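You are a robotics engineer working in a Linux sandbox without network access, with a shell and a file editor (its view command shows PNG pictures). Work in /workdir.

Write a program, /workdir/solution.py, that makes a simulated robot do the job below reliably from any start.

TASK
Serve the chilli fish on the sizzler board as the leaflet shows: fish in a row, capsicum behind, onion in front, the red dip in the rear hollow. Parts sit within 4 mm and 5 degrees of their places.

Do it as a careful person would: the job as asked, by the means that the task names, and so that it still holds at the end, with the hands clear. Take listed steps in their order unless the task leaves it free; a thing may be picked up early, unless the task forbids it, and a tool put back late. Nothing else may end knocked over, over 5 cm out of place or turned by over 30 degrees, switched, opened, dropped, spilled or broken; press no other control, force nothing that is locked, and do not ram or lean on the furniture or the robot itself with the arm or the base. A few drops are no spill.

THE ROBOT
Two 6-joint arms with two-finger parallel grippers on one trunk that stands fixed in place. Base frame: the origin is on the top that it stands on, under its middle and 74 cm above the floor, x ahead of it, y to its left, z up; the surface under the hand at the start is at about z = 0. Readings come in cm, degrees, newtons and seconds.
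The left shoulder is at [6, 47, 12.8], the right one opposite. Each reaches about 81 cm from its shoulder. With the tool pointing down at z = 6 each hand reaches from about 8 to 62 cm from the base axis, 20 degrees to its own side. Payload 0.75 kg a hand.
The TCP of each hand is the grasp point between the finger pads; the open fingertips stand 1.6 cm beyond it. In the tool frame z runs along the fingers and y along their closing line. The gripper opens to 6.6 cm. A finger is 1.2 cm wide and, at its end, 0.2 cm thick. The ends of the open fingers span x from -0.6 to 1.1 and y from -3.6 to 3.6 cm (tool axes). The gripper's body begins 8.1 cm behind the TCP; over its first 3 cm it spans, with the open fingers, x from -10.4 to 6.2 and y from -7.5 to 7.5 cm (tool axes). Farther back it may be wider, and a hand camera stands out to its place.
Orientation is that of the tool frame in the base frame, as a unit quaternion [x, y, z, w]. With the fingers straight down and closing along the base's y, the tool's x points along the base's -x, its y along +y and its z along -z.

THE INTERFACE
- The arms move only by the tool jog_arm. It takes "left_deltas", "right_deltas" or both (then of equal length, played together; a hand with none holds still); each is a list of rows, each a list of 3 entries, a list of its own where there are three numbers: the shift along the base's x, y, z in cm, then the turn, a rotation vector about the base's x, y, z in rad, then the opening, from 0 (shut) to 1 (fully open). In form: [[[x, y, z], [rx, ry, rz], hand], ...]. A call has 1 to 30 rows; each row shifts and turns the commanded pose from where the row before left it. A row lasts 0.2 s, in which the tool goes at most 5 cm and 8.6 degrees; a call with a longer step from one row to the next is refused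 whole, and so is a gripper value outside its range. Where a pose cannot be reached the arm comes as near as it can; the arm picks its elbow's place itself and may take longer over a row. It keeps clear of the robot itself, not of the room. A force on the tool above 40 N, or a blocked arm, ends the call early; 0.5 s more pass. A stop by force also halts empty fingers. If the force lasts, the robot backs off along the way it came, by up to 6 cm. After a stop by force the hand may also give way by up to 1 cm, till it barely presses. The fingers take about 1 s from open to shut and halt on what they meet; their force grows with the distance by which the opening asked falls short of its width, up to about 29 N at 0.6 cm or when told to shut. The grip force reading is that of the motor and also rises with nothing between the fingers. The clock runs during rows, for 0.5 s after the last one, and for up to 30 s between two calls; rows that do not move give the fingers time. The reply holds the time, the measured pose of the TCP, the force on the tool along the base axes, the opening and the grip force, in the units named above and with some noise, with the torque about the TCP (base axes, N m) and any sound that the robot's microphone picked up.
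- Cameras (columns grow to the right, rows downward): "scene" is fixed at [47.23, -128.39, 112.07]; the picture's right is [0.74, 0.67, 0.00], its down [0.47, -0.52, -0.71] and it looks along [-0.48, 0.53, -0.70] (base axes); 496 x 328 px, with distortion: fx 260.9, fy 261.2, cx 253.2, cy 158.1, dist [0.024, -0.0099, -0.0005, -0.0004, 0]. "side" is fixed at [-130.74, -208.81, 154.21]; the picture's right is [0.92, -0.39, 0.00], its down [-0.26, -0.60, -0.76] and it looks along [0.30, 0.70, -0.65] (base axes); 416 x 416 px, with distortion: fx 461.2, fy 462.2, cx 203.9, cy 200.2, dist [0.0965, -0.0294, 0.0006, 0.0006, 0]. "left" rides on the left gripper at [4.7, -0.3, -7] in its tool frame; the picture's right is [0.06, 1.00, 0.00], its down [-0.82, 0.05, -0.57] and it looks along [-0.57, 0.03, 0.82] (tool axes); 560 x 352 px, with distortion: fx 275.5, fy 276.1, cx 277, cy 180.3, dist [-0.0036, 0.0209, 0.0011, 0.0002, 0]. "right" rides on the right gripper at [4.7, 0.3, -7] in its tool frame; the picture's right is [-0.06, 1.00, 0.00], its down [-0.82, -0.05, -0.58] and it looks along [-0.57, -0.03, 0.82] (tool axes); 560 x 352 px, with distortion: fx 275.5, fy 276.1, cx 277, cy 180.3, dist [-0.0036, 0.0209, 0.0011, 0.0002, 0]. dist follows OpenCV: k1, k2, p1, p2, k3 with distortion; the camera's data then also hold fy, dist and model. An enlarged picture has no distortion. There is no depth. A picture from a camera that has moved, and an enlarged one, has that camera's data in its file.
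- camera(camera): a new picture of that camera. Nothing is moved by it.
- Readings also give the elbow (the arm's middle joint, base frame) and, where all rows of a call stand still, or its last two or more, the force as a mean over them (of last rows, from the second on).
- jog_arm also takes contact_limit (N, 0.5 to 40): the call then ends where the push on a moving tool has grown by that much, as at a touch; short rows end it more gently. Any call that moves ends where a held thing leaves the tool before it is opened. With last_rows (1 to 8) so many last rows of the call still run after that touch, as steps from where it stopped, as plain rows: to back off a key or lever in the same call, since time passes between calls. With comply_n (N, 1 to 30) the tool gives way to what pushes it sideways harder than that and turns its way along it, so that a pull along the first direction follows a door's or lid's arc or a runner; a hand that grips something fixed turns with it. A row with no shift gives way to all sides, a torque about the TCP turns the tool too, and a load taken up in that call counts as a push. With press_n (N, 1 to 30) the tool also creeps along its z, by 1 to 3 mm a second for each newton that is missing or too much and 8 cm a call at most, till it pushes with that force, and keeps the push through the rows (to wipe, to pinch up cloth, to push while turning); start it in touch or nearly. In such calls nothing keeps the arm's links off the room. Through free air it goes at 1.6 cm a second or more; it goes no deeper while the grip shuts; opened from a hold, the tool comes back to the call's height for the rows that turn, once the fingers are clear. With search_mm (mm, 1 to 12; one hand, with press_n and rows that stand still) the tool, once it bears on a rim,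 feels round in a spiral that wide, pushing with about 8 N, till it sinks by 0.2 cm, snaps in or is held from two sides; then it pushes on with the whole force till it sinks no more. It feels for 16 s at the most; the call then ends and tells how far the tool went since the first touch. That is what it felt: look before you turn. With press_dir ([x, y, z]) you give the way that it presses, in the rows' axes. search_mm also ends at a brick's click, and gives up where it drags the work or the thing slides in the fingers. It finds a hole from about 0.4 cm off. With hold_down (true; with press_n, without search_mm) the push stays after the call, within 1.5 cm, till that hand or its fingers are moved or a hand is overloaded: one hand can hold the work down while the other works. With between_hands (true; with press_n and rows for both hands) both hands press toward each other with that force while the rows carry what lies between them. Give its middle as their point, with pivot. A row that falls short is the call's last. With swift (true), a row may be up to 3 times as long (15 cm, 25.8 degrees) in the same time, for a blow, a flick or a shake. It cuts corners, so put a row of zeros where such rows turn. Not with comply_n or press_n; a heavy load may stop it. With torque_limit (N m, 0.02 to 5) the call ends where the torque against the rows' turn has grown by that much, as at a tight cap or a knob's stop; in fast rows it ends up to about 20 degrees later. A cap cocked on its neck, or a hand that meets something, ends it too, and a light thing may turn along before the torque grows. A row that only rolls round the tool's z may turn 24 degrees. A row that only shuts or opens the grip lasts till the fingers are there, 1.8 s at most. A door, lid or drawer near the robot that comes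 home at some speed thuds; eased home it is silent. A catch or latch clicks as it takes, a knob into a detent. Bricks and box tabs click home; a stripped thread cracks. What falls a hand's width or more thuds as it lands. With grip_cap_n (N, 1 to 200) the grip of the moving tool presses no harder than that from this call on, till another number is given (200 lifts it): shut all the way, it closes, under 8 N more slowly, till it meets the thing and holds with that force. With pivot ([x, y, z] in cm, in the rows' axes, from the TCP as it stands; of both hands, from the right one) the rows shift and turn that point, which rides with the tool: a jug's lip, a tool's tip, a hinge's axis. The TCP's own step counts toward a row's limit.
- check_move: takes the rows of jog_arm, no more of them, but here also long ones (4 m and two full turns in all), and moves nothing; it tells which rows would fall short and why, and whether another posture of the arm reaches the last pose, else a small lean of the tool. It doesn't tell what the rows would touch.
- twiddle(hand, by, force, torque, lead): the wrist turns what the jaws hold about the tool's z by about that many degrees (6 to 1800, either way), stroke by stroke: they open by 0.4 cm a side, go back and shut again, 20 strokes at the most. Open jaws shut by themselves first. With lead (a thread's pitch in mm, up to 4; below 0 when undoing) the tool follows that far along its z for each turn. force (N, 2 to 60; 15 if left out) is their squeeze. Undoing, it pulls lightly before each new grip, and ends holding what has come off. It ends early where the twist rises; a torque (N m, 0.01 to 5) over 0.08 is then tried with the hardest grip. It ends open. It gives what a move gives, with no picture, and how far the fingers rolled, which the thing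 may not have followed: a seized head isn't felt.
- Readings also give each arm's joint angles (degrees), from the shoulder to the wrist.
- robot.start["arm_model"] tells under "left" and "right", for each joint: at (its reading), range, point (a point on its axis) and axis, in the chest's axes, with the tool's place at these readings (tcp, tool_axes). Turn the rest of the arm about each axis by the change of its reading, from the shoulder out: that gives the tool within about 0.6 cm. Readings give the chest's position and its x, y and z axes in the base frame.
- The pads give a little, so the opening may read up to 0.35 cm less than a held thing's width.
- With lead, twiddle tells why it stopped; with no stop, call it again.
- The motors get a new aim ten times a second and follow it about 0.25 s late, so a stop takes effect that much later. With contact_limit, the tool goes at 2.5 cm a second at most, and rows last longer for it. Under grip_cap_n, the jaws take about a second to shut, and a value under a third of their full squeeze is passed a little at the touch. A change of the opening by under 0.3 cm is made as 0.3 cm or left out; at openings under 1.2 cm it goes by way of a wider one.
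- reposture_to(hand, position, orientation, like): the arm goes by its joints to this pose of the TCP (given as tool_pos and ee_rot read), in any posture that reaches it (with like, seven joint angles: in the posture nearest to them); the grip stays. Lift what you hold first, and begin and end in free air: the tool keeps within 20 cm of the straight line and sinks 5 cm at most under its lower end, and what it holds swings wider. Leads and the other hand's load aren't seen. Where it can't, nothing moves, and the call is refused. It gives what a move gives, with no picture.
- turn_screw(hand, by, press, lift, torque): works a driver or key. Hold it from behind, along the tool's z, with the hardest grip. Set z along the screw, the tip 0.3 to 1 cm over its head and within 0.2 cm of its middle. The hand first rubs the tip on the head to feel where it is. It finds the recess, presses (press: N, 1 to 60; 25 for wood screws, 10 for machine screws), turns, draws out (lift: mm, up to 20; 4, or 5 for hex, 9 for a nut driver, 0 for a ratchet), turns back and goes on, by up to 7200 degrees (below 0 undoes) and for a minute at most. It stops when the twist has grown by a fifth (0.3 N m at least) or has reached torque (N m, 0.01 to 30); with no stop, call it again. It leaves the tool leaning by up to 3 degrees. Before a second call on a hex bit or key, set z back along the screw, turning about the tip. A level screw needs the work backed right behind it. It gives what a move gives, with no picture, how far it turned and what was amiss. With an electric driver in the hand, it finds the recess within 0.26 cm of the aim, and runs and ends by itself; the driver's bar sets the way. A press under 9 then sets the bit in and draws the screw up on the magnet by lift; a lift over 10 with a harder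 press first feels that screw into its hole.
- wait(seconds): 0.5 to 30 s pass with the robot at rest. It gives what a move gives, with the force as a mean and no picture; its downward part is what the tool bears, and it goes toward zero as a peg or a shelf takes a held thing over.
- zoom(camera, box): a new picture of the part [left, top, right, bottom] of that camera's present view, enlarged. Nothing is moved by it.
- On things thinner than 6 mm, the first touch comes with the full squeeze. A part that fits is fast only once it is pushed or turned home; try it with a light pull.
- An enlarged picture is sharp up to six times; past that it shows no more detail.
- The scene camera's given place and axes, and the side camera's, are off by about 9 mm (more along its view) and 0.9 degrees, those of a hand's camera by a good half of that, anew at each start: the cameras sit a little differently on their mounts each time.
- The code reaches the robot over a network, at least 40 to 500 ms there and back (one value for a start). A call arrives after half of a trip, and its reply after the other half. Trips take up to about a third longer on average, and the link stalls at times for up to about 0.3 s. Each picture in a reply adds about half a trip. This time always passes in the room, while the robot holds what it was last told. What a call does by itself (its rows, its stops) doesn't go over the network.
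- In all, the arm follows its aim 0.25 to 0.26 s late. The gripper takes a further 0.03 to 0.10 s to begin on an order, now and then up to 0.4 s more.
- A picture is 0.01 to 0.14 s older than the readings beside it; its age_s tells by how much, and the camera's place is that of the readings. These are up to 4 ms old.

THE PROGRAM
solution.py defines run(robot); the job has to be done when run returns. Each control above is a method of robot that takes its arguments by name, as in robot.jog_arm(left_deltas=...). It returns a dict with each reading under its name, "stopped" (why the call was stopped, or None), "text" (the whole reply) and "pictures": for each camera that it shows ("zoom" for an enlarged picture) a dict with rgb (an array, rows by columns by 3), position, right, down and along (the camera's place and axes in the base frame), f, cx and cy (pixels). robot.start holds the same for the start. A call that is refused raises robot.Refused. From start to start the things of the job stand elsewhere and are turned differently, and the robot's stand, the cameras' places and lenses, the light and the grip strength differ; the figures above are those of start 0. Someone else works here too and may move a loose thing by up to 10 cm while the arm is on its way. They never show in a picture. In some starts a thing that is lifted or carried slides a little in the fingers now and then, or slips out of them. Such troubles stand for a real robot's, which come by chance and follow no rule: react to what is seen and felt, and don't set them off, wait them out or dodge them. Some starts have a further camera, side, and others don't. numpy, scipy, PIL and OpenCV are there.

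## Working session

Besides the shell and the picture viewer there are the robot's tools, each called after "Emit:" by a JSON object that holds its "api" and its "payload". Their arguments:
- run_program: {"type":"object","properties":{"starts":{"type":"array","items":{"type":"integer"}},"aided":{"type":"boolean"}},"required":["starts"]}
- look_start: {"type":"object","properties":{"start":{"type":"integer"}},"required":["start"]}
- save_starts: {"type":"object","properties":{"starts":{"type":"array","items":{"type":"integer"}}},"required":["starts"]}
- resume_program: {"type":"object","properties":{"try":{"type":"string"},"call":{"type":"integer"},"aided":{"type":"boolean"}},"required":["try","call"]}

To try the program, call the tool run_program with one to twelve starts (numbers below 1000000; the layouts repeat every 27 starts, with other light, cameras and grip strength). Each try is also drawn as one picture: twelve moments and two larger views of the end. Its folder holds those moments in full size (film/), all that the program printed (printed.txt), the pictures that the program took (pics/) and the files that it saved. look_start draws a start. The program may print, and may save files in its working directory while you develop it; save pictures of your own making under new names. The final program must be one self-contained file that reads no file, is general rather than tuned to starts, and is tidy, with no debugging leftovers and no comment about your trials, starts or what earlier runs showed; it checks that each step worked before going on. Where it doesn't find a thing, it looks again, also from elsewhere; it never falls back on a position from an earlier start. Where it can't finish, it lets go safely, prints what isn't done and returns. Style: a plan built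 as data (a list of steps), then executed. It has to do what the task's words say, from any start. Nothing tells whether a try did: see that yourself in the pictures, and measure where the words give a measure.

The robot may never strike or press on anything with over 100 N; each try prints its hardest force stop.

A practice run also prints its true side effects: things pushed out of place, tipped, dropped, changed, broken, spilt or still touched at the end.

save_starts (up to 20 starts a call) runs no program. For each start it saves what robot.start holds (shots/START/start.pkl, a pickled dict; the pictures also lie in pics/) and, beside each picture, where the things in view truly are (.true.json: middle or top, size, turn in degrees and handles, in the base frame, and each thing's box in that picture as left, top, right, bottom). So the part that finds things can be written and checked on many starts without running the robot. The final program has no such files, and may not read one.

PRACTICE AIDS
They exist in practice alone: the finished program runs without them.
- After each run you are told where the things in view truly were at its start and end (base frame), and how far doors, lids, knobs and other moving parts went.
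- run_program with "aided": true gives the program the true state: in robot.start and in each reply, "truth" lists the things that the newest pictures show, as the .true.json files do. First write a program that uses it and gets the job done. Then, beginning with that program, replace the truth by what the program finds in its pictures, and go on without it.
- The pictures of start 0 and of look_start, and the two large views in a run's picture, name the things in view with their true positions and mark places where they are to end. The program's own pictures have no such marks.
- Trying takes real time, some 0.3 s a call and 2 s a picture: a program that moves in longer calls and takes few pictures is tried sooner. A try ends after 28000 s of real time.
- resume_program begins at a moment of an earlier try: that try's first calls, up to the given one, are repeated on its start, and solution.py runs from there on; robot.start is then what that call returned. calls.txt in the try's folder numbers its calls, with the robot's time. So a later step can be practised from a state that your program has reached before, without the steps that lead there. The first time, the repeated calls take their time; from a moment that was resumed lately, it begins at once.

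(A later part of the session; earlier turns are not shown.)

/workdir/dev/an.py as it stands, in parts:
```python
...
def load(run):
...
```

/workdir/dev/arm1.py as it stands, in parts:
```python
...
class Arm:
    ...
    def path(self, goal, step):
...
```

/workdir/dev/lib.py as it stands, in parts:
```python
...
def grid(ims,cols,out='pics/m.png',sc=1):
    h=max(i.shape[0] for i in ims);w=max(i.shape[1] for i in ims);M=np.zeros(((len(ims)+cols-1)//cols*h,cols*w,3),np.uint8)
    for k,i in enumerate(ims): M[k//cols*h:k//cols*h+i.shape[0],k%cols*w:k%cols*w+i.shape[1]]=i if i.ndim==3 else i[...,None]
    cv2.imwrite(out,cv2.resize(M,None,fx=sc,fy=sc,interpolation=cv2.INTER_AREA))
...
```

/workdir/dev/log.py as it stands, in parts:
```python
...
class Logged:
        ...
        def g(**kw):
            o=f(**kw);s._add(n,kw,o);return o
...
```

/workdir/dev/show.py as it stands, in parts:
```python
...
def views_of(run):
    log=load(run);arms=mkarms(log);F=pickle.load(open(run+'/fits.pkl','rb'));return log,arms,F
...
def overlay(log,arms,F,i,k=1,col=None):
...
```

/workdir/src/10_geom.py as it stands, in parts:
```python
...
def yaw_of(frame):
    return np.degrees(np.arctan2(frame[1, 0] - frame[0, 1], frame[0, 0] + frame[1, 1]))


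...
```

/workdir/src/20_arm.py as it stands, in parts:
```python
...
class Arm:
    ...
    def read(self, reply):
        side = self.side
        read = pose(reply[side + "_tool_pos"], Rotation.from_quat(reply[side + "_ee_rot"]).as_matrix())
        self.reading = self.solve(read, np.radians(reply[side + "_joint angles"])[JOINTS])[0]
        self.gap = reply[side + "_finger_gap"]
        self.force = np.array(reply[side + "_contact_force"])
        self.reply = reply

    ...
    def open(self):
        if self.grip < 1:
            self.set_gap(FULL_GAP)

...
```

```bash
cd /workdir; cat dev/chk.py | head -30; python3 dev/chk.py <<'E'
1082|35.6 7.4 -93|di 38.5 11.7 2.4 -93;fi 38.5 15.8 3.1 -4;fi 38.2 7.7 3.1 -4;fi 38.0 3.5 3.1 -4;fi 38.9 19.9 3.1 -3;fi 38.4 11.8 3.1 -4;ca 42.7 16.1 2.8 -93;ca 42.1 7.0 2.8 -94;on 34.6 16.4 2.8 -94;on 34.1 7.6 2.8 -94;ch 41.4 -6.7 3.1 0;so 34.4 -6.4 3.1 0;li 27.5 -6.0 2.5 0;sp 28.1 12.5 2.1 -94
1083|36.5 8.0 -89|di 39.1 12.6 2.4 -89;fi 39.0 20.6 3.1 0;fi 39.0 16.6 3.1 1;fi 39.2 12.6 3.1 1;fi 39.2 8.5 3.1 1;fi 39.2 4.4 3.1 0;ca 43.1 17.3 2.8 -88;ca 43.1 8.3 2.8 -89;on 34.9 8.1 2.8 -89;on 34.9 17.1 2.8 -89;ch 43.6 -5.8 3.1 0;so 36.5 -6.0 3.1 0;li 29.6 -6.1 2.5 0;sp 28.7 12.6 2.1 -90
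1085|36.1 8.1 -86.5|di 38.3 12.7 2.4 -87;fi 38.2 16.7 3.1 4;fi 38.6 8.8 3.1 3;fi 39.0 4.6 3.1 3;fi 37.9 20.8 3.1 4;fi 38.2 12.8 3.1 6;ca 42.5 8.4 2.8 -87;on 34.5 8.1 2.8 -86;ch 43.8 -5.4 3.1 0;so 36.8 -5.7 3.1 0;li 29.8 -6.3 2.5 0;sp 28.3 12.5 2.1 -87
1086|31.6 -1.9 -94|di 34.4 2.4 2.4 -94;fi 34.8 6.6 3.1 -4;fi 34.2 -1.5 3.1 -4;fi 33.9 -5.7 3.1 -5;fi 35.0 10.6 3.1 -4;fi 34.3 2.5 3.1 -5;ca 38.8 6.7 2.8 -95;ca 38.2 -2.3 2.8 -95;on 30.8 7.3 2.8 -94;on 30.2 -1.7 2.8 -95;ch 37.4 -16.3 3.1 0;so 30.3 -15.6 3.1 0;li 23.4 -15.3 2.5 0;sp 24.2 3.3 2.1 -94
1091|35.5 7.8 -96|di 38.5 12.0 2.4 -96;fi 39.3 20.0 3.1 -7;fi 38.8 16.0 3.1 -5;fi 37.8 3.9 3.1 -7;fi 38.5 11.9 3.1 -6;fi 38.1 8.0 3.1 -6;ca 42.2 7.1 2.8 -96;ca 43.1 16.2 2.8 -95;on 35.1 16.8 2.8 -96;on 34.1 8.0 2.8 -96;ch 40.9 -6.7 3.1 0;so 33.7 -5.9 3.1 0;li 27.1 -5.3 2.5 0;sp 28.3 13.2 2.1 -96
1092|36.2 8.9 -87|di 38.6 13.5 2.4 -87;fi 38.8 9.6 3.1 2;fi 39.1 5.4 3.1 1;fi 38.6 13.6 3.1 4;ca 43.1 9.3 2.8 -87;on 34.7 8.9 2.8 -86;ch 43.6 -4.6 3.1 0;so 36.7 -5.0 3.1 0;li 29.7 -5.4 2.5 0;sp 28.3 13.3 2.1 -87
1095|35.6 13.5 -91|di 38.4 17.8 2.4 -91;fi 38.5 26.1 3.1 -3;fi 38.3 13.7 3.1 -2;fi 38.1 9.7 3.1 -1;fi 38.4 22.1 3.1 -1;fi 38.2 17.9 3.1 -1;ca 42.3 13.4 2.8 -90;on 34.1 13.5 2.8 -91;ch 42.2 -0.6 3.1 0;so 35.0 -0.4 3.1 0;li 28.1 -0.2 2.5 0;sp 27.7 18.5 2.1 -92
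1097|35.8 7.9 -83|di 37.7 12.6 2.4 -83;fi 36.7 20.9 3.1 6;fi 38.3 8.6 3.1 6;fi 38.6 4.7 3.1 6;fi 37.6 12.7 3.1 6;fi 37.3 16.7 3.1 5;ca 42.2 8.7 2.8 -84;on 34.2 7.7 2.8 -84;ch 44.1 -5.1 3.1 0;so 37.1 -5.9 3.1 0;li 30.5 -6.7 2.5 0;sp 27.5 11.7 2.1 -83
1099|34.8 3.5 -88|di 37.1 8.0 2.4 -87;fi 37.5 -0.1 3.1 2;fi 36.8 16.1 3.1 3;fi 37.1 8.1 3.1 2;fi 37.3 4.1 3.1 2;fi 36.9 12.2 3.1 -1;ca 41.1 12.7 2.8 -89;ca 41.5 3.8 2.8 -88;on 33.1 3.4 2.8 -87;on 33.0 12.3 2.8 -88;ch 42.2 -10.1 3.1 0;so 35.0 -10.4 3.1 0;li 28.1 -10.7 2.5 0;sp 26.7 8.1 2.1 -88
1101|38.3 3.0 -88|di 40.9 7.4 2.4 -88;fi 40.9 11.6 3.1 2;fi 40.9 3.2 3.1 1;fi 41.1 -0.7 3.1 1;fi 40.8 15.5 3.1 0;fi 40.9 7.5 3.1 0;ca 45.0 12.0 2.8 -88;ca 45.0 3.2 2.8 -89;on 36.8 11.9 2.8 -89;on 37.0 3.0 2.8 -89;ch 45.6 -10.6 3.1 0;so 38.6 -10.7 3.1 0;li 31.8 -11.1 2.5 0;sp 30.4 7.6 2.1 -88
1102|34.3 8.1 -92|di 37.1 12.5 2.5 -92;fi 37.2 16.5 3.2 -3;fi 36.9 8.4 3.2 -6;fi 36.8 4.3 3.2 -3;fi 37.3 20.6 3.2 -3;fi 37.1 12.4 3.2 -3;ca 40.8 7.8 2.8 -94;on 32.7 8.1 2.8 -93;ch 40.6 -6.0 3.1 0;so 33.5 -5.7 3.1 0;li 26.9 -5.6 2.5 0;sp 26.6 13.2 2.1 -91
1103|35.0 3.7 -95|di 38.0 7.8 2.4 -94;fi 38.5 15.9 3.1 -6;fi 37.7 3.9 3.1 -5;fi 37.4 0.0 3.1 -5;fi 38.4 12.1 3.1 -5;fi 38.1 8.0 3.1 -5;ca 42.5 12.0 2.8 -96;ca 41.6 3.2 2.8 -95;on 33.7 3.6 2.8 -95;on 34.3 12.6 2.8 -95;ch 40.7 -10.5 3.1 0;so 33.7 -10.1 3.1 0;li 26.8 -9.7 2.5 0;sp 27.9 9.1 2.1 -95
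E
for r in runs/030_*; do echo "== $r $(cat $r/printed.txt | head -3)"; grep -E "TROUBLE|CRASH|examine|UNSERVE|IN THE WAY" $r/notes.txt | cut -c1-130; grep LEVEL $r/notes.txt | awk '{printf "%s:%s/%s ",substr($2,1,2),$4,$8}'; grep FINAL $r/notes.txt | sed 's/.* t=/ t=/'; done
```

```text
"""reads lines: START | bx by yaw | name x y z yaw ; ...   (names: di fi ca on ch so li sp)"""
import sys,numpy as np
def R(a): a=np.radians(a);return np.array([[np.cos(a),-np.sin(a)],[np.sin(a),np.cos(a)]])
SE={'di':[(-4.5,2.6,0)],'ch':[(13.8,6.8,None)],'so':[(13.8,-.2,None)],'li':[(13.8,-7,None)],'sp':[(-4.8,-7.8,0)]}
DS={'fi':[(4.1*k,0,90) for k in range(-2,3)],'ca':[(x,4.1,0) for x in(-4.5,4.5)],'on':[(x,-4.1,0) for x in(-4.5,4.5)]}
Z={'di':2.4,'fi':3.1,'ca':2.8,'on':2.8,'ch':3.1,'so':3.1,'li':2.5,'sp':2.1}
for line in sys.stdin:
    if '|' not in line: continue
    s,b,r=line.split('|');b=np.array(b.split(),float)
    T=[(t.split()[0],np.array(t.split()[1:],float)) for t in r.split(';') if t.strip()]
    d=[v for n,v in T if n=='di'][0];out=[];w=[0,0,0]
    for n,v in T:
        es=[]
        if n in SE: es.append([(np.linalg.norm(b[:2]+R(b[2])@np.array(q[:2])-v[:2]),0 if q[2] is None else (v[3]-b[2]-q[2]+180)%360-180) for q in SE[n]])
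        else:
            es.append([(np.linalg.norm(b[:2]+R(b[2])@(np.array(q[:2])+[-4.5,2.6])-v[:2]),(v[3]-b[2]-q[2]+180)%360-180) for q in DS[n]])
            es.append([(np.linalg.norm(d[:2]+R(d[3])@np.array(q[:2])-v[:2]),(v[3]-d[3]-q[2]+180)%360-180) for q in DS[n]])
        e=[min(x) for x in es];p=max(x[0] for x in e);a=max(abs(x[1]) for x in e);z=v[2]-Z[n]
        w=[max(w[0],p),max(w[1],a),max(w[2],abs(z))];out.append('%s %.2f/%d%s'%(n,p,a,' Z%+.1f'%z if abs(z)>.05 else ''))
    print(s.strip(),'n=%d worst %.2f cm %d deg dz %.1f :'%(len(T),*w),', '.join(out))
1082 n=14 worst 0.39 cm 1 deg dz 0.0 : di 0.09/0, fi 0.21/1, fi 0.13/1, fi 0.07/1, fi 0.06/0, fi 0.14/1, ca 0.18/0, ca 0.26/1, on 0.07/1, on 0.19/1, ch 0.27/0, so 0.28/0, li 0.39/0, sp 0.11/1
1083 n=14 worst 0.23 cm 1 deg dz 0.0 : di 0.10/0, fi 0.20/1, fi 0.10/0, fi 0.19/0, fi 0.12/0, fi 0.06/1, ca 0.19/1, ca 0.22/0, on 0.19/0, on 0.14/0, ch 0.13/0, so 0.20/0, li 0.23/0, sp 0.10/1
1085 n=12 worst 0.31 cm 3 deg dz 0.0 : di 0.13/0, fi 0.15/1, fi 0.21/0, fi 0.29/0, fi 0.14/1, fi 0.23/3, ca 0.31/0, on 0.14/1, ch 0.16/0, so 0.06/0, li 0.25/0, sp 0.29/0
1086 n=14 worst 0.28 cm 1 deg dz 0.0 : di 0.11/0, fi 0.16/0, fi 0.21/0, fi 0.11/1, fi 0.08/0, fi 0.23/1, ca 0.14/1, ca 0.11/1, on 0.22/0, on 0.23/1, ch 0.16/0, so 0.15/0, li 0.28/0, sp 0.14/0
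1091 n=14 worst 0.23 cm 1 deg dz 0.0 : di 0.06/0, fi 0.19/1, fi 0.20/1, fi 0.17/1, fi 0.12/0, fi 0.08/0, ca 0.09/0, ca 0.16/1, on 0.23/0, on 0.16/0, ch 0.10/0, so 0.16/0, li 0.11/0, sp 0.20/0
1092 n=10 worst 0.28 cm 2 deg dz 0.0 : di 0.05/0, fi 0.19/1, fi 0.12/2, fi 0.10/1, ca 0.21/0, on 0.12/1, ch 0.14/0, so 0.11/0, li 0.28/0, sp 0.14/0
1095 n=12 worst 0.26 cm 2 deg dz 0.0 : di 0.20/0, fi 0.11/2, fi 0.18/1, fi 0.19/0, fi 0.21/0, fi 0.22/0, ca 0.21/1, on 0.18/0, ch 0.19/0, so 0.19/0, li 0.26/0, sp 0.20/1
1097 n=12 worst 0.28 cm 2 deg dz 0.0 : di 0.16/0, fi 0.16/1, fi 0.12/1, fi 0.28/1, fi 0.23/1, fi 0.10/2, ca 0.25/1, on 0.11/1, ch 0.19/0, so 0.20/0, li 0.06/0, sp 0.03/0
1099 n=14 worst 0.25 cm 4 deg dz 0.0 : di 0.17/1, fi 0.09/1, fi 0.24/1, fi 0.14/1, fi 0.19/1, fi 0.20/4, ca 0.14/2, ca 0.11/1, on 0.21/1, on 0.23/1, ch 0.13/0, so 0.13/0, li 0.25/0, sp 0.16/0
1101 n=14 worst 0.45 cm 2 deg dz 0.0 : di 0.25/0, fi 0.31/0, fi 0.29/1, fi 0.13/1, fi 0.45/2, fi 0.18/2, ca 0.39/0, ca 0.22/1, on 0.32/1, on 0.24/1, ch 0.05/0, so 0.10/0, li 0.07/0, sp 0.10/0
1102 n=12 worst 0.25 cm 4 deg dz 0.1 : di 0.05/0 Z+0.1, fi 0.11/1 Z+0.1, fi 0.06/4 Z+0.1, fi 0.03/1 Z+0.1, fi 0.13/1 Z+0.1, fi 0.12/1 Z+0.1, ca 0.25/2, on 0.15/1, ch 0.07/0, so 0.12/0, li 0.17/0, sp 0.08/1
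1103 n=14 worst 0.38 cm 2 deg dz 0.0 : di 0.16/1, fi 0.30/2, fi 0.19/1, fi 0.38/1, fi 0.24/1, fi 0.22/1, ca 0.10/2, ca 0.25/1, on 0.30/1, on 0.20/1, ch 0.19/0, so 0.12/0, li 0.26/0, sp 0.26/0
== runs/030_start1082 
so:0.95/2.2 so:0.91/2.5 ch:0.99/1.5 ch:0.92/0.3 so:0.95/2.4 so:0.80/1.1 ch:0.98/1.4 ch:0.93/0.4  t=1543 spent 23 cpu 103
== runs/030_start1083 
TROUBLE fish the fish is not where it was
so:0.91/2.8 so:0.94/2.5 ch:0.97/0.8 ch:0.89/0.3 so:0.89/2.5 so:0.85/2.4 ch:0.88/0.5 ch:0.94/0.8 so:0.90/2.3 so:0.84/2.4 ch:0.86/0.3 ch:0.93/0.8  t=1750 spent 27 cpu 135
== runs/030_start1085 
TROUBLE capsicum the capsicum is not where it was
so:0.91/1.1 so:0.96/2.3 ch:0.99/1.5 ch:0.92/0.5 so:0.91/0.7 so:0.89/1.4 ch:0.88/0.3 ch:0.94/0.8  t=1514 spent 25 cpu 114
== runs/030_start1086 
so:0.92/2.2 so:0.91/2.6 ch:0.88/0.2 ch:0.93/0.8 so:0.86/2.5 so:0.82/2.5 ch:0.84/0.6 ch:0.91/0.6  t=1331 spent 20 cpu 95
== runs/030_start1091 
TROUBLE fish the fish is not where it was
so:0.91/2.6 so:0.93/2.0 ch:0.96/1.2 ch:0.89/0.3 so:0.90/2.9 so:0.93/2.1 ch:0.97/1.2 ch:0.90/0.4  t=1918 spent 28 cpu 133
== runs/030_start1092 
so:0.94/2.8 so:0.90/2.8 ch:0.98/2.1 ch:0.90/0.3 so:0.94/2.9 so:0.91/3.0 ch:0.97/2.2 ch:0.90/0.3  t=1809 spent 28 cpu 119
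== runs/030_start1095 
so:0.82/2.2 so:0.95/2.4 ch:0.93/0.5 ch:0.99/1.3 so:0.93/2.5 so:0.95/2.3 ch:0.94/0.4 ch:0.99/1.2  t=1377 spent 22 cpu 103
== runs/030_start1097 
so:0.94/2.2 so:0.87/2.4 ch:0.98/1.5 ch:0.91/0.3 so:0.95/2.8 so:0.83/1.1 ch:0.98/1.4 ch:0.91/0.3  t=1811 spent 23 cpu 109
== runs/030_start1099 
TROUBLE dish the left arm was stopped (stopped in row 4 (left hand): the held thing left the tool; the commanded pose is now the m
so:0.87/2.6 so:0.86/2.8 ch:0.91/0.2 ch:0.93/0.8 so:0.86/2.6 so:0.92/2.6 ch:0.99/0.8 ch:0.92/0.6  t=1684 spent 25 cpu 113
== runs/030_start1101 
so:0.95/2.7 so:0.83/1.6 ch:0.84/0.6 ch:0.89/1.5 so:0.93/2.5 so:0.85/2.1 ch:0.87/0.5 ch:0.92/1.2  t=1820 spent 29 cpu 130
== runs/030_start1102 
TROUBLE fish the fish is not where it was
so:0.94/2.5 so:0.90/2.6 ch:0.92/0.4 ch:0.86/0.3 so:0.93/2.6 so:0.90/2.4 ch:0.96/0.7 ch:0.90/0.5  t=1807 spent 27 cpu 118
== runs/030_start1103 
so:0.87/2.7 so:0.86/2.4 ch:0.99/1.5 ch:0.93/0.6 so:0.87/2.6 so:0.92/2.3 ch:0.85/0.5 ch:0.90/0.7  t=1434 spent 22 cpu 105
```

```bash
cd /workdir; for s in 1101 1082 1103 1102; do echo == $s; grep -E "^board" runs/030_start$s/notes.txt | cut -c1-60;  grep -E "CHECK|ROUND" runs/030_start$s/notes.txt | awk '/ROUND/{printf "\nROUND ";next} {n=($3=="dip")?1:0; if ($(4+n)<2) printf "%s%s:%s/%s ",substr($2,1,2),$(3+n),$(4+n),$(5+n)}'; echo; done; grep -A14 "ROUND" runs/030_start1101/notes.txt | tail -15 | cut -c1-150
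```

```text
== 1101
board [38.91  3.2 ] -87.88 [0.85 0.99 0.99 1.   0.   0.   1.

ROUND di1:0.19/-0.7 di2:0.10/0.7 fi2:0.21/1.2 fi3:0.06/-0.4 fi2:0.20/-0.3 fi1:0.06/-0.5 fi1:0.21/-0.8 fi1:0.09/-0.0 ca2:0.25/0.3 ca3:0.43/0.4 ca4:0.47/0.0 ca5:0.48/2.0 ca6:0.47/0.1 ca7:0.13/1.3 ca1:0.09/0.6 on2:0.08/0.4 on2:0.38/1.2 on3:0.13/-0.1 so1:0.12/-135.0 ch2:0.10/-90.0 sp1:0.29/-1.2 sp2:0.12/0.2 li1:0.03/45.0 
ROUND di0:0.19/-0.0 fi0:0.18/-1.8 fi0:0.07/0.3 fi0:0.04/-0.6 fi0:0.23/-0.8 fi0:0.10/0.2 ca0:0.18/1.0 ca0:0.05/0.0 on0:0.16/-0.0 on0:0.08/-0.4 so0:0.11/-135.0 ch0:0.07/-90.0 sp0:0.03/0.2 li0:0.03/45.0 
== 1082
board [35.85  7.4 ] -93.29 [0.99 1.   1.   1.   0.82 1.   0.

ROUND di1:0.19/-2.0 di2:0.07/0.4 fi2:0.10/0.8 fi2:0.23/0.2 fi2:0.21/0.2 fi1:0.14/-0.3 fi1:0.07/-1.3 ca2:0.21/0.6 ca2:0.14/0.2 on2:0.15/-0.0 on2:0.30/-0.1 on3:0.15/-0.3 so1:0.16/60.0 ch1:0.13/-120.0 sp1:0.22/-0.9 li1:0.14/-120.0 
ROUND di0:0.09/0.4 fi0:0.09/-0.2 fi0:0.24/-0.5 fi0:0.21/-0.4 fi0:0.10/-0.1 fi0:0.06/-0.5 ca0:0.22/0.8 ca0:0.14/0.2 on0:0.14/-0.0 on0:0.13/-0.3 so0:0.14/60.0 ch0:0.11/-120.0 sp0:0.24/-0.9 li0:0.16/-120.0 
== 1103
board [35.23  3.96] -94.28 [1.   1.   1.   1.   0.   0.   0.

ROUND di1:0.26/-0.6 di2:0.11/0.5 fi2:0.10/-1.0 fi2:0.12/-0.5 fi1:0.19/0.2 fi1:0.06/0.3 fi1:0.22/-0.3 ca2:0.17/-0.9 ca1:0.04/0.3 on2:0.07/0.3 on2:0.16/0.2 so1:0.09/60.0 ch2:0.18/30.0 sp1:0.29/-0.7 sp2:0.22/-0.3 li1:0.10/-135.0 
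ROUND di0:0.11/0.5 fi0:0.12/-1.3 fi0:0.12/-0.6 fi0:0.19/0.1 fi0:0.03/0.7 fi0:0.23/0.2 ca0:0.16/-0.8 ca0:0.02/0.3 on0:0.05/0.0 on0:0.17/0.4 so0:0.08/60.0 ch0:0.15/30.0 sp0:0.23/-0.4 li0:0.11/-135.0 
== 1102
board [35.05  8.5 ] -91.19 [0.96 1.   1.   1.02 0.57 1.   0.

ROUND di1:0.28/-0.8 di2:0.12/-0.5 fi2:0.12/0.0 fi2:0.13/0.1 fi2:0.17/0.2 fi1:0.09/-2.6 fi1:0.03/-0.5 ca2:0.09/-0.0 ca2:0.20/-1.2 on2:0.17/-0.3 on2:0.19/0.1 so1:0.16/180.0 ch1:0.16/-120.0 sp1:0.33/0.2 sp2:0.11/0.4 li1:0.21/-120.0 li2:0.17/45.0 
ROUND di0:0.11/-0.6 fi0:0.13/-0.4 fi0:0.14/-0.4 fi0:0.15/-0.9 fi0:0.08/-2.6 fi0:0.05/-0.6 ca0:0.07/0.2 ca0:0.23/-1.2 on0:0.19/-0.5 on0:0.22/0.1 so0:0.10/180.0 ch0:0.14/-120.0 sp0:0.13/0.4 li0:0.18/45.0 
ROUND
   align board 0.99 71 0.09 [ 0.27  0.03  0.1  -0.33 -0.37 -0.21]
   measure dish 0.99 54 0.04 [41.36  7.6   1.4 ] -87.9 
   align board 0.95 21 0.30 [-0.01  0.16 -0.07  0.28  0.02  0.03]
   measure dish 0.95 54 0.04 [41.22  7.54  1.4 ] -88.0 
   align board 0.85 17 0.30 [ 0.   -0.07  0.   -0.05 -0.04  0.05]
   measure dish 0.99 51 0.04 [41.21  7.56  1.39] -88.0 
CHECK dish 0 0.19 -0.0 t=1732 
   align dish 0.97 48 0.03 [-0.18 -0.01  0.03 -0.09  0.03 -0.1 ]
   measure fish 0.93 45 0.01 [41.16 15.8   1.93] 0.3 
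CHECK fish 0 0.18 -1.8 t=1737 
   align dish 0.97 34 0.05 [ 0.07  0.02  0.03 -0.07  0.04  0.  ]
   measure fish 0.85 46 0.01 [41.22 11.78  1.88] 2.4 
CHECK fish 0 0.07 0.3 t=1739 
   align dish 0.99 39 0.06 [ 0.07  0.01  0.02  0.07  0.01 -0.  ]
```

View /workdir/runs/030_start1101/film.png

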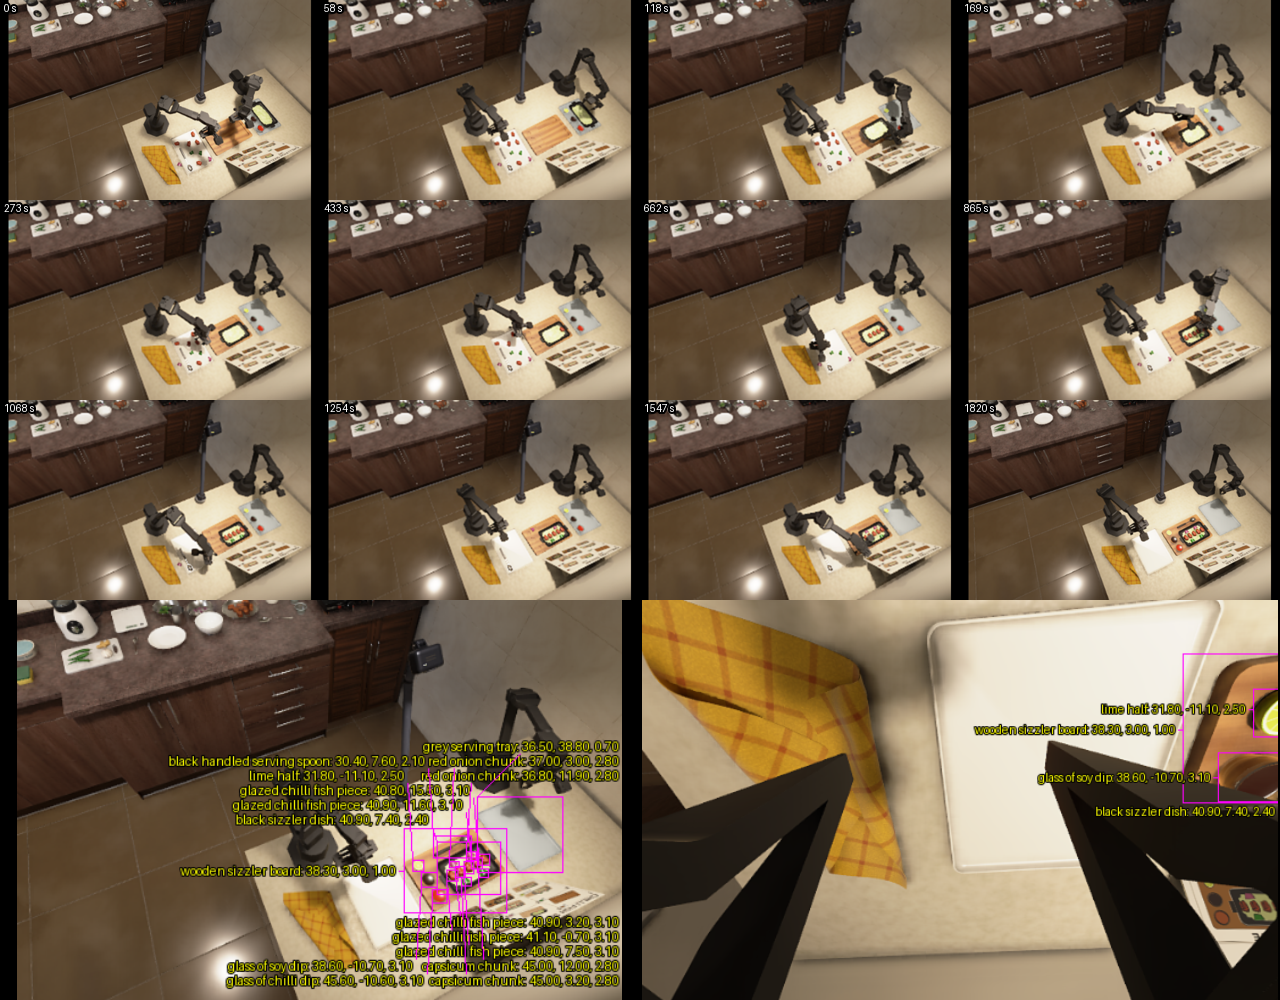

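```bash
cd /workdir; cat > dev/t030.txt <<'E'
1082|35.6 7.4 -93|di 38.5 11.7 2.4 -93;fi 38.5 15.8 3.1 -4;fi 38.2 7.7 3.1 -4;fi 38.0 3.5 3.1 -4;fi 38.9 19.9 3.1 -3;fi 38.4 11.8 3.1 -4;ca 42.7 16.1 2.8 -93;ca 42.1 7.0 2.8 -94;on 34.6 16.4 2.8 -94;on 34.1 7.6 2.8 -94;ch 41.4 -6.7 3.1 0;so 34.4 -6.4 3.1 0;li 27.5 -6.0 2.5 0;sp 28.1 12.5 2.1 -94
1083|36.5 8.0 -89|di 39.1 12.6 2.4 -89;fi 39.0 20.6 3.1 0;fi 39.0 16.6 3.1 1;fi 39.2 12.6 3.1 1;fi 39.2 8.5 3.1 1;fi 39.2 4.4 3.1 0;ca 43.1 17.3 2.8 -88;ca 43.1 8.3 2.8 -89;on 34.9 8.1 2.8 -89;on 34.9 17.1 2.8 -89;ch 43.6 -5.8 3.1 0;so 36.5 -6.0 3.1 0;li 29.6 -6.1 2.5 0;sp 28.7 12.6 2.1 -90
1085|36.1 8.1 -86.5|di 38.3 12.7 2.4 -87;fi 38.2 16.7 3.1 4;fi 38.6 8.8 3.1 3;fi 39.0 4.6 3.1 3;fi 37.9 20.8 3.1 4;fi 38.2 12.8 3.1 6;ca 42.5 8.4 2.8 -87;on 34.5 8.1 2.8 -86;ch 43.8 -5.4 3.1 0;so 36.8 -5.7 3.1 0;li 29.8 -6.3 2.5 0;sp 28.3 12.5 2.1 -87
1086|31.6 -1.9 -94|di 34.4 2.4 2.4 -94;fi 34.8 6.6 3.1 -4;fi 34.2 -1.5 3.1 -4;fi 33.9 -5.7 3.1 -5;fi 35.0 10.6 3.1 -4;fi 34.3 2.5 3.1 -5;ca 38.8 6.7 2.8 -95;ca 38.2 -2.3 2.8 -95;on 30.8 7.3 2.8 -94;on 30.2 -1.7 2.8 -95;ch 37.4 -16.3 3.1 0;so 30.3 -15.6 3.1 0;li 23.4 -15.3 2.5 0;sp 24.2 3.3 2.1 -94
1091|35.5 7.8 -96|di 38.5 12.0 2.4 -96;fi 39.3 20.0 3.1 -7;fi 38.8 16.0 3.1 -5;fi 37.8 3.9 3.1 -7;fi 38.5 11.9 3.1 -6;fi 38.1 8.0 3.1 -6;ca 42.2 7.1 2.8 -96;ca 43.1 16.2 2.8 -95;on 35.1 16.8 2.8 -96;on 34.1 8.0 2.8 -96;ch 40.9 -6.7 3.1 0;so 33.7 -5.9 3.1 0;li 27.1 -5.3 2.5 0;sp 28.3 13.2 2.1 -96
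1092|36.2 8.9 -87|di 38.6 13.5 2.4 -87;fi 38.8 9.6 3.1 2;fi 39.1 5.4 3.1 1;fi 38.6 13.6 3.1 4;ca 43.1 9.3 2.8 -87;on 34.7 8.9 2.8 -86;ch 43.6 -4.6 3.1 0;so 36.7 -5.0 3.1 0;li 29.7 -5.4 2.5 0;sp 28.3 13.3 2.1 -87
1095|35.6 13.5 -91|di 38.4 17.8 2.4 -91;fi 38.5 26.1 3.1 -3;fi 38.3 13.7 3.1 -2;fi 38.1 9.7 3.1 -1;fi 38.4 22.1 3.1 -1;fi 38.2 17.9 3.1 -1;ca 42.3 13.4 2.8 -90;on 34.1 13.5 2.8 -91;ch 42.2 -0.6 3.1 0;so 35.0 -0.4 3.1 0;li 28.1 -0.2 2.5 0;sp 27.7 18.5 2.1 -92
1097|35.8 7.9 -83|di 37.7 12.6 2.4 -83;fi 36.7 20.9 3.1 6;fi 38.3 8.6 3.1 6;fi 38.6 4.7 3.1 6;fi 37.6 12.7 3.1 6;fi 37.3 16.7 3.1 5;ca 42.2 8.7 2.8 -84;on 34.2 7.7 2.8 -84;ch 44.1 -5.1 3.1 0;so 37.1 -5.9 3.1 0;li 30.5 -6.7 2.5 0;sp 27.5 11.7 2.1 -83
1099|34.8 3.5 -88|di 37.1 8.0 2.4 -87;fi 37.5 -0.1 3.1 2;fi 36.8 16.1 3.1 3;fi 37.1 8.1 3.1 2;fi 37.3 4.1 3.1 2;fi 36.9 12.2 3.1 -1;ca 41.1 12.7 2.8 -89;ca 41.5 3.8 2.8 -88;on 33.1 3.4 2.8 -87;on 33.0 12.3 2.8 -88;ch 42.2 -10.1 3.1 0;so 35.0 -10.4 3.1 0;li 28.1 -10.7 2.5 0;sp 26.7 8.1 2.1 -88
1101|38.3 3.0 -88|di 40.9 7.4 2.4 -88;fi 40.9 11.6 3.1 2;fi 40.9 3.2 3.1 1;fi 41.1 -0.7 3.1 1;fi 40.8 15.5 3.1 0;fi 40.9 7.5 3.1 0;ca 45.0 12.0 2.8 -88;ca 45.0 3.2 2.8 -89;on 36.8 11.9 2.8 -89;on 37.0 3.0 2.8 -89;ch 45.6 -10.6 3.1 0;so 38.6 -10.7 3.1 0;li 31.8 -11.1 2.5 0;sp 30.4 7.6 2.1 -88
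1102|34.3 8.1 -92|di 37.1 12.5 2.5 -92;fi 37.2 16.5 3.2 -3;fi 36.9 8.4 3.2 -6;fi 36.8 4.3 3.2 -3;fi 37.3 20.6 3.2 -3;fi 37.1 12.4 3.2 -3;ca 40.8 7.8 2.8 -94;on 32.7 8.1 2.8 -93;ch 40.6 -6.0 3.1 0;so 33.5 -5.7 3.1 0;li 26.9 -5.6 2.5 0;sp 26.6 13.2 2.1 -91
1103|35.0 3.7 -95|di 38.0 7.8 2.4 -94;fi 38.5 15.9 3.1 -6;fi 37.7 3.9 3.1 -5;fi 37.4 0.0 3.1 -5;fi 38.4 12.1 3.1 -5;fi 38.1 8.0 3.1 -5;ca 42.5 12.0 2.8 -96;ca 41.6 3.2 2.8 -95;on 33.7 3.6 2.8 -95;on 34.3 12.6 2.8 -95;ch 40.7 -10.5 3.1 0;so 33.7 -10.1 3.1 0;li 26.8 -9.7 2.5 0;sp 27.9 9.1 2.1 -95
E
cat > dev/bias.py <<'E'
"""truth vs belief in the board frame, by kind"""
import sys,re,glob,numpy as np,collections
np.set_printoptions(precision=2,suppress=True,linewidth=200)
def R(a): a=np.radians(a);return np.array([[np.cos(a),-np.sin(a)],[np.sin(a),np.cos(a)]])
SE={'di':[(-4.5,2.6)],'ch':[(13.8,6.8)],'so':[(13.8,-.2)],'li':[(13.8,-7)],'sp':[(-4.8,-7.8)],'fi':[(4.1*k-4.5,2.6) for k in range(-2,3)],'ca':[(x-4.5,6.7) for x in(-4.5,4.5)],'on':[(x-4.5,-1.5) for x in(-4.5,4.5)]}
A=collections.defaultdict(list);B=collections.defaultdict(list)
for line in open(sys.argv[1]):
    s,b,r=line.split('|');b=np.array(b.split(),float);N=open(glob.glob('runs/%s_start%s/notes.txt'%(sys.argv[2],s))[0]).read()
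    print(s,'true',b,'believed',re.findall(r'^board \[(.*?)\] (\S+)',N,re.M)[-1],'surveys',N.count('SURVEY'))
    for t in r.split(';'):
        n,v=t.split()[0],np.array(t.split()[1:],float);p=R(-b[2])@(v[:2]-b[:2]);k=min(range(len(SE[n])),key=lambda k:np.linalg.norm(p-SE[n][k]));A[n,k].append(p-SE[n][k])
for k in sorted(A):
    a=np.array(A[k]);print(k,len(a),'mean',a.mean(0),'sd',a.std(0),' x',a[:,0],' y',a[:,1])
E
python3 dev/bias.py dev/t030.txt 030
```

```text
1082 true [ 35.6   7.4 -93. ] believed ('35.85  7.4 ', '-93.29') surveys 2
1083 true [ 36.5   8.  -89. ] believed ('35.86  8.44', '-87.85') surveys 3
1085 true [ 36.1   8.1 -86.5] believed ('36.58  8.36', '-86.41') surveys 3
1086 true [ 31.6  -1.9 -94. ] believed ('31.85 -2.12', '-94.14') surveys 2
1091 true [ 35.5   7.8 -96. ] believed ('36.    8.08', '-95.80') surveys 3
1092 true [ 36.2   8.9 -87. ] believed ('36.07  8.68', '-87.37') surveys 2
1095 true [ 35.6  13.5 -91. ] believed ('35.7  13.65', '-91.67') surveys 2
1097 true [ 35.8   7.9 -83. ] believed ('36.19  7.95', '-82.52') surveys 2
1099 true [ 34.8   3.5 -88. ] believed ('34.89  3.48', '-87.62') surveys 2
1101 true [ 38.3   3.  -88. ] believed ('38.91  3.2 ', '-87.88') surveys 2
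1102 true [ 34.3   8.1 -92. ] believed ('35.05  8.5 ', '-91.19') surveys 3
1103 true [ 35.    3.7 -95. ] believed ('35.23  3.96', '-94.28') surveys 2
('ca', 0) 7 mean [-0.02  0.02] sd [0.13 0.13]  x [-0.06 -0.18 -0.08 -0.15  0.03  0.24  0.08]  y [-0.07  0.06 -0.12 -0.02 -0.08  0.31  0.05]
('ca', 1) 12 mean [-0.02 -0.08] sd [0.07 0.14]  x [ 0.06 -0.18  0.09 -0.06 -0.   -0.04 -0.02 -0.01 -0.07  0.03  0.07 -0.08]  y [-0.19 -0.1  -0.29 -0.09  0.04  0.21  0.   -0.25  0.01  0.   -0.19 -0.08]
('ch', 0) 12 mean [ 0.07 -0.  ] sd [0.09 0.11]  x [-0.02  0.12  0.14  0.16  0.06  0.07  0.18  0.11  0.05  0.05  0.07 -0.15]  y [-0.27  0.06  0.06 -0.01  0.09 -0.12  0.05 -0.15  0.12  0.02 -0.01  0.12]
('di', 0) 12 mean [ 0.06 -0.  ] sd [0.07 0.1 ]  x [ 0.05 -0.05  0.04  0.02  0.01  0.03  0.15  0.07  0.08  0.19  0.    0.15]  y [ 0.07  0.08 -0.12 -0.11 -0.06  0.04  0.12 -0.14 -0.14  0.15  0.04  0.03]
('fi', 0) 11 mean [ 0.11 -0.01] sd [0.11 0.14]  x [ 0.04  0.15  0.13 -0.01  0.17  0.05 -0.09  0.18  0.29  0.1   0.24]  y [ 0.04  0.12 -0.03 -0.08 -0.1   0.08 -0.12 -0.16  0.33 -0.04 -0.18]
('fi', 1) 11 mean [ 0.03 -0.01] sd [0.08 0.13]  x [ 0.06  0.04  0.14 -0.1   0.1  -0.05  0.05 -0.02  0.1   0.1  -0.06]  y [-0.14  0.05  0.02 -0.   -0.18  0.05 -0.04 -0.2   0.3   0.01  0.05]
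('fi', 2) 12 mean [-0.   -0.03] sd [0.07 0.14]  x [-0.04 -0.05 -0.06 -0.08  0.11 -0.07  0.06 -0.04 -0.02  0.09  0.1  -0.05]  y [-0.03  0.18 -0.22 -0.21 -0.05  0.04 -0.08 -0.23 -0.14  0.16  0.05  0.11]
('fi', 3) 12 mean [-0.03  0.  ] sd [0.13 0.06]  x [-0.04 -0.05 -0.15 -0.18 -0.07 -0.16  0.15  0.01 -0.11  0.29  0.01 -0.03]  y [-0.02  0.11 -0.06 -0.03 -0.04  0.03  0.1  -0.03 -0.08  0.01 -0.01  0.07]
('fi', 4) 12 mean [-0.04  0.02] sd [0.09 0.09]  x [ 0.07 -0.05 -0.03 -0.07 -0.06 -0.05  0.06 -0.18 -0.01  0.1   0.01 -0.22]  y [ 0.    0.04  0.08 -0.04  0.1   0.11 -0.03 -0.21 -0.03  0.07  0.03  0.11]
('li', 0) 12 mean [ 0.12 -0.13] sd [0.07 0.14]  x [0.01 0.18 0.19 0.14 0.11 0.14 0.03 0.05 0.16 0.06 0.15 0.26]  y [-0.39 -0.15 -0.17 -0.25  0.02 -0.24 -0.26 -0.04 -0.19  0.01  0.08 -0.  ]
('on', 0) 7 mean [0.04 0.09] sd [0.11 0.1 ]  x [ 0.06 -0.13 -0.12  0.09  0.14  0.05  0.19]  y [0.03 0.06 0.06 0.16 0.01 0.31 0.03]
('on', 1) 12 mean [-0.02 -0.  ] sd [0.09 0.12]  x [-0.12 -0.13 -0.1  -0.1  -0.05 -0.08  0.03  0.    0.04 -0.05  0.06  0.21]  y [-0.01 -0.1  -0.1   0.09  0.09  0.    0.   -0.11 -0.2   0.2  -0.1   0.21]
('so', 0) 12 mean [ 0.05 -0.08] sd [0.07 0.11]  x [ 0.04  0.2   0.02 -0.04  0.01  0.11  0.11  0.06  0.1  -0.1   0.02  0.06]  y [-0.28 -0.04  0.06 -0.14 -0.16 -0.03 -0.16 -0.19 -0.09  0.02 -0.12  0.11]
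('sp', 0) 12 mean [0.02 0.05] sd [0.08 0.13]  x [ 0.1   0.06 -0.07  0.13  0.18 -0.01 -0.06  0.02 -0.08 -0.07 -0.03  0.04]  y [ 0.04  0.08  0.28  0.06  0.07  0.14 -0.19  0.02 -0.13  0.07 -0.07  0.26]
```

```bash
cd /workdir; cat > dev/bias2.py <<'E'
import sys,re,glob,numpy as np,collections
np.set_printoptions(precision=2,suppress=True,linewidth=200)
def R(a): a=np.radians(a);return np.array([[np.cos(a),-np.sin(a)],[np.sin(a),np.cos(a)]])
for pat in sys.argv[1:]:
  A=collections.defaultdict(lambda:collections.defaultdict(list));P=collections.defaultdict(list)
  for f in glob.glob('runs/%s_*/notes.txt'%pat):
    L=open(f).read().split('\n');yaw=-90
    for i,l in enumerate(L):
        m=re.match(r'board \[.*?\] (\S+)',l)
        if m: yaw=float(m[1])
        m=re.match(r'\s+measure (\D+) (\S+) (\d+) \S+ \[(.*?)\] \S+ TRUE-est \[(.*?)\] yaw \S+ tilt (\d+)',l)
        if m and float(m[2])>.7 and int(m[6])<2:
            p=np.array(m[4].split(),float);e=np.array(m[5].split(),float)
            if p[2]>1.1 and p[2]<(1.7 if m[1] not in('fish','capsicum','onion') else 2.2) and np.abs(e[:2]).max()<.6: A[m[1]][f].append(R(-yaw)@e[:2])
        if l.startswith('FINAL'):
            for n,x,y in re.findall(r'(\w\w)\((\S+) (\S+) ',l): P[n].append((float(x),float(y)))
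  print(pat)
  for k,v in A.items():
    a=np.array([np.mean(x,0) for x in v.values()]);print('  ',k.ljust(11),len(a),'true-est',a.mean(0),'sd',a.std(0),'  final',np.mean(P[k[:2]],0),np.std(P[k[:2]],0))
E
python3 dev/bias2.py '02[234]' '02[89]'
```

```text
02[234]
   dish        28 true-est [0.   0.02] sd [0.04 0.05]   final [0.02 0.05] [0.11 0.11]
   fish        28 true-est [0.01 0.03] sd [0.03 0.04]   final [-0.02 -0.03] [0.13 0.11]
   capsicum    28 true-est [-0.01 -0.04] sd [0.04 0.04]   final [-0.01 -0.07] [0.11 0.12]
   onion       28 true-est [0.   0.06] sd [0.04 0.05]   final [-0.01  0.  ] [0.13 0.13]
   soy dip     28 true-est [0.03 0.01] sd [0.04 0.09]   final [0.   0.03] [0.1  0.16]
   chilli dip  27 true-est [0.   0.05] sd [0.06 0.08]   final [0.06 0.06] [0.11 0.14]
   spoon       28 true-est [-0.04  0.01] sd [0.06 0.04]   final [0.04 0.01] [0.14 0.1 ]
   lime        26 true-est [0.07 0.01] sd [0.05 0.07]   final [ 0.04 -0.08] [0.12 0.12]
02[89]
   dish        4 true-est [ 0. -0.] sd [0.03 0.03]   final [-0.05 -0.05] [0.05 0.05]
   soy dip     8 true-est [0.   0.03] sd [0.04 0.04]   final [0.01 0.12] [0.13 0.07]
   chilli dip  8 true-est [0.02 0.06] sd [0.03 0.06]   final [ 0.09 -0.03] [0.09 0.12]
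   lime        4 true-est [0.07 0.01] sd [0.04 0.08]   final [ 0.05 -0.08] [0.15 0.08]
```

```bash
cd /workdir; python3 - <<'E'
import sys;sys.path.insert(0,'dev')
from show import *
run='runs/030_start1101';log,arms,F=views_of(run)
D=[f for f in F if f['kind']=='dish' and f['sigma'][0]==.6]
for f in D:
    b=[g for g in F if g['i']==f['i'] and g['kind']=='board']
    print(f['i'],f['found'][0][:3,3],'%.1f'%yaw_of(f['found'][0]),np.array(f['found'][1:]),[np.array(g['found'][1:]) for g in b],f['frame'][:3,3])
I=sorted({f['i'] for f in D})[-4:]
grid([overlay(log,arms,F,i) for i in I],2)
E
```

```text
57 [36.847 42.657  0.377] -0.5 [  0.996 107.      0.032] [] [36.878 43.336 29.005]
60 [36.806 42.526  0.49 ] -0.7 [ 0.985 61.     0.072] [] [36.655 54.779 15.89 ]
64 [36.762 42.724  0.498] -0.6 [ 0.976 47.     0.077] [] [38.758 53.19  11.939]
67 [36.867 42.666  0.43 ] -0.6 [ 0.981 44.     0.074] [] [38.784 52.778 10.939]
119 [41.439  7.697  1.442] -88.6 [  0.979 105.      0.032] [array([ 0.991, 89.   ,  0.086])] [42.283  7.736 29.95 ]
122 [41.391  7.66   1.438] -88.7 [  0.986 108.      0.038] [array([ 0.962, 39.   ,  0.246])] [28.535  7.714 27.414]
124 [41.385  7.654  1.44 ] -88.8 [  0.982 107.      0.029] [array([ 0.937, 34.   ,  0.3  ])] [32.904  7.677 28.715]
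126 [41.579  8.032  1.568] -89.4 [ 0.975 60.     0.11 ] [array([ 0.79 , 90.   ,  0.123])] [29.926 12.298 15.968]
130 [41.447  7.82   1.61 ] -89.6 [ 0.976 41.     0.128] [array([ 0.763, 16.   ,  0.279])] [31.323 12.253 11.884]
132 [41.442  7.742  1.622] -89.7 [ 0.944 39.     0.142] [array([0.38, 9.  , 0.3 ]), array([0.381, 9.   , 0.3  ])] [31.465 12.258 11.087]
147 [41.227  7.663  1.359] -87.2 [  0.985 107.      0.032] [array([ 0.987, 84.   ,  0.091])] [42.012  8.029 30.108]
150 [41.171  7.688  1.41 ] -87.2 [  0.983 108.      0.037] [array([ 0.966, 41.   ,  0.239])] [28.522  8.126 27.796]
1009 [41.362  7.601  1.397] -87.9 [ 0.986 54.     0.04 ] [array([ 0.989, 71.   ,  0.087])] [41.747  7.671 29.741]
1012 [41.223  7.543  1.402] -88.0 [ 0.955 54.     0.042] [array([ 0.945, 21.   ,  0.3  ])] [28.373  7.421 27.517]
1014 [41.211  7.555  1.394] -88.0 [ 0.986 51.     0.036] [array([ 0.846, 17.   ,  0.3  ])] [32.883  7.345 28.43 ]
```

View /workdir/pics/m.png

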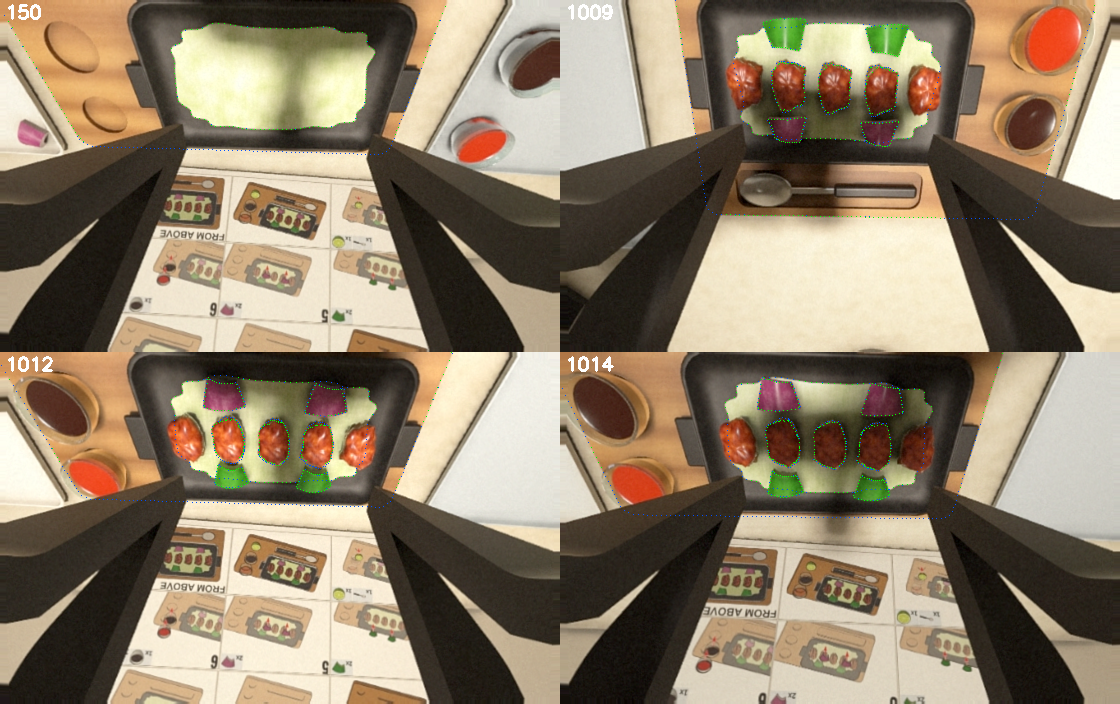

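```bash
cd /workdir; cat > dev/fine.py <<'E'
"""true board pose refined within its rounding interval, by the parts that were measured against the board's own edges"""
import sys,re,glob,numpy as np,itertools
np.set_printoptions(precision=2,suppress=True,linewidth=200)
def R(a): a=np.radians(a);return np.array([[np.cos(a),-np.sin(a)],[np.sin(a),np.cos(a)]])
SE={'di':[(-4.5,2.6)],'ch':[(13.8,6.8)],'so':[(13.8,-.2)],'li':[(13.8,-7)],'sp':[(-4.8,-7.8)],'fi':[(4.1*k-4.5,2.6) for k in range(-2,3)],'ca':[(x-4.5,6.7) for x in(-4.5,4.5)],'on':[(x-4.5,-1.5) for x in(-4.5,4.5)]}
import pickle
rng=np.random.default_rng(0)
for line in open(sys.argv[1]):
    s,b,r=line.split('|');b=np.array(b.split(),float);run=glob.glob('runs/%s_start%s'%(sys.argv[2],s))[0];N=open(run+'/notes.txt').read()
    F=pickle.load(open(run+'/fits.pkl','rb'));B=[f for f in F if f['kind']=='board'][-1]['guess'];by=np.degrees(np.arctan2(B[1,0],B[0,0]))
    last=N[N.rfind('ROUND'):];M=[(m[0][:2],R(-by)@(np.array(m[2].split(),float)[:2]-B[:2,3])) for m in re.findall(r'measure (\D+) (\S+) \d+ (?:\S+) \[(.*?)\]',last) if float(m[1])>.6]
    T=[(t.split()[0],np.array(t.split()[1:3],float)) for t in r.split(';')]
    S=b+rng.uniform(-1,1,(4000,3))*[.05,.05,.5];w=np.zeros(len(S));E=[];names=[]
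    for n,v in T:
        p=np.array([R(-q[2])@(v-q[:2]) for q in S]);seat=min(SE[n],key=lambda q:np.linalg.norm(p[0]-q));E.append(np.linalg.norm(p+rng.uniform(-.05,.05,p.shape)-seat,axis=1));names.append(n)
        if n in('di','ch','so','li','sp'):
            m=[x for k,x in M if k==n][0];w-=.5*(((p-m)/.07)**2).sum(1)
    w=np.exp(w-w.max());w/=w.sum();E=np.array(E);k=(E@w).argmax()
    print(s,'board',w@S,'worst',names[k],'%.2f'%(E@w)[k],'P(any>0.4) %.2f'%((E.max(0)>.4)@w))
E
python3 dev/fine.py dev/t030.txt 030
```

```text
1082 board [ 35.57   7.4  -93.41] worst li 0.27 P(any>0.4) 0.00
1083 board [ 36.5    7.97 -89.19] worst ca 0.26 P(any>0.4) 0.00
1085 board [ 36.1    8.12 -86.48] worst ca 0.32 P(any>0.4) 0.01
1086 board [ 31.59  -1.93 -94.21] worst fi 0.25 P(any>0.4) 0.00
1091 board [ 35.5    7.8  -96.21] worst fi 0.23 P(any>0.4) 0.00
1092 board [ 36.17   8.89 -87.4 ] worst ca 0.26 P(any>0.4) 0.00
1095 board [ 35.58  13.49 -91.3 ] worst ch 0.20 P(any>0.4) 0.00
1097 board [ 35.79   7.91 -83.18] worst fi 0.27 P(any>0.4) 0.00
1099 board [ 34.77   3.48 -87.86] worst li 0.24 P(any>0.4) 0.00
1101 board [ 38.32   2.99 -88.12] worst fi 0.41 P(any>0.4) 0.58
1102 board [ 34.29   8.12 -92.  ] worst ca 0.21 P(any>0.4) 0.00
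1103 board [ 35.01   3.68 -94.81] worst on 0.28 P(any>0.4) 0.00
```

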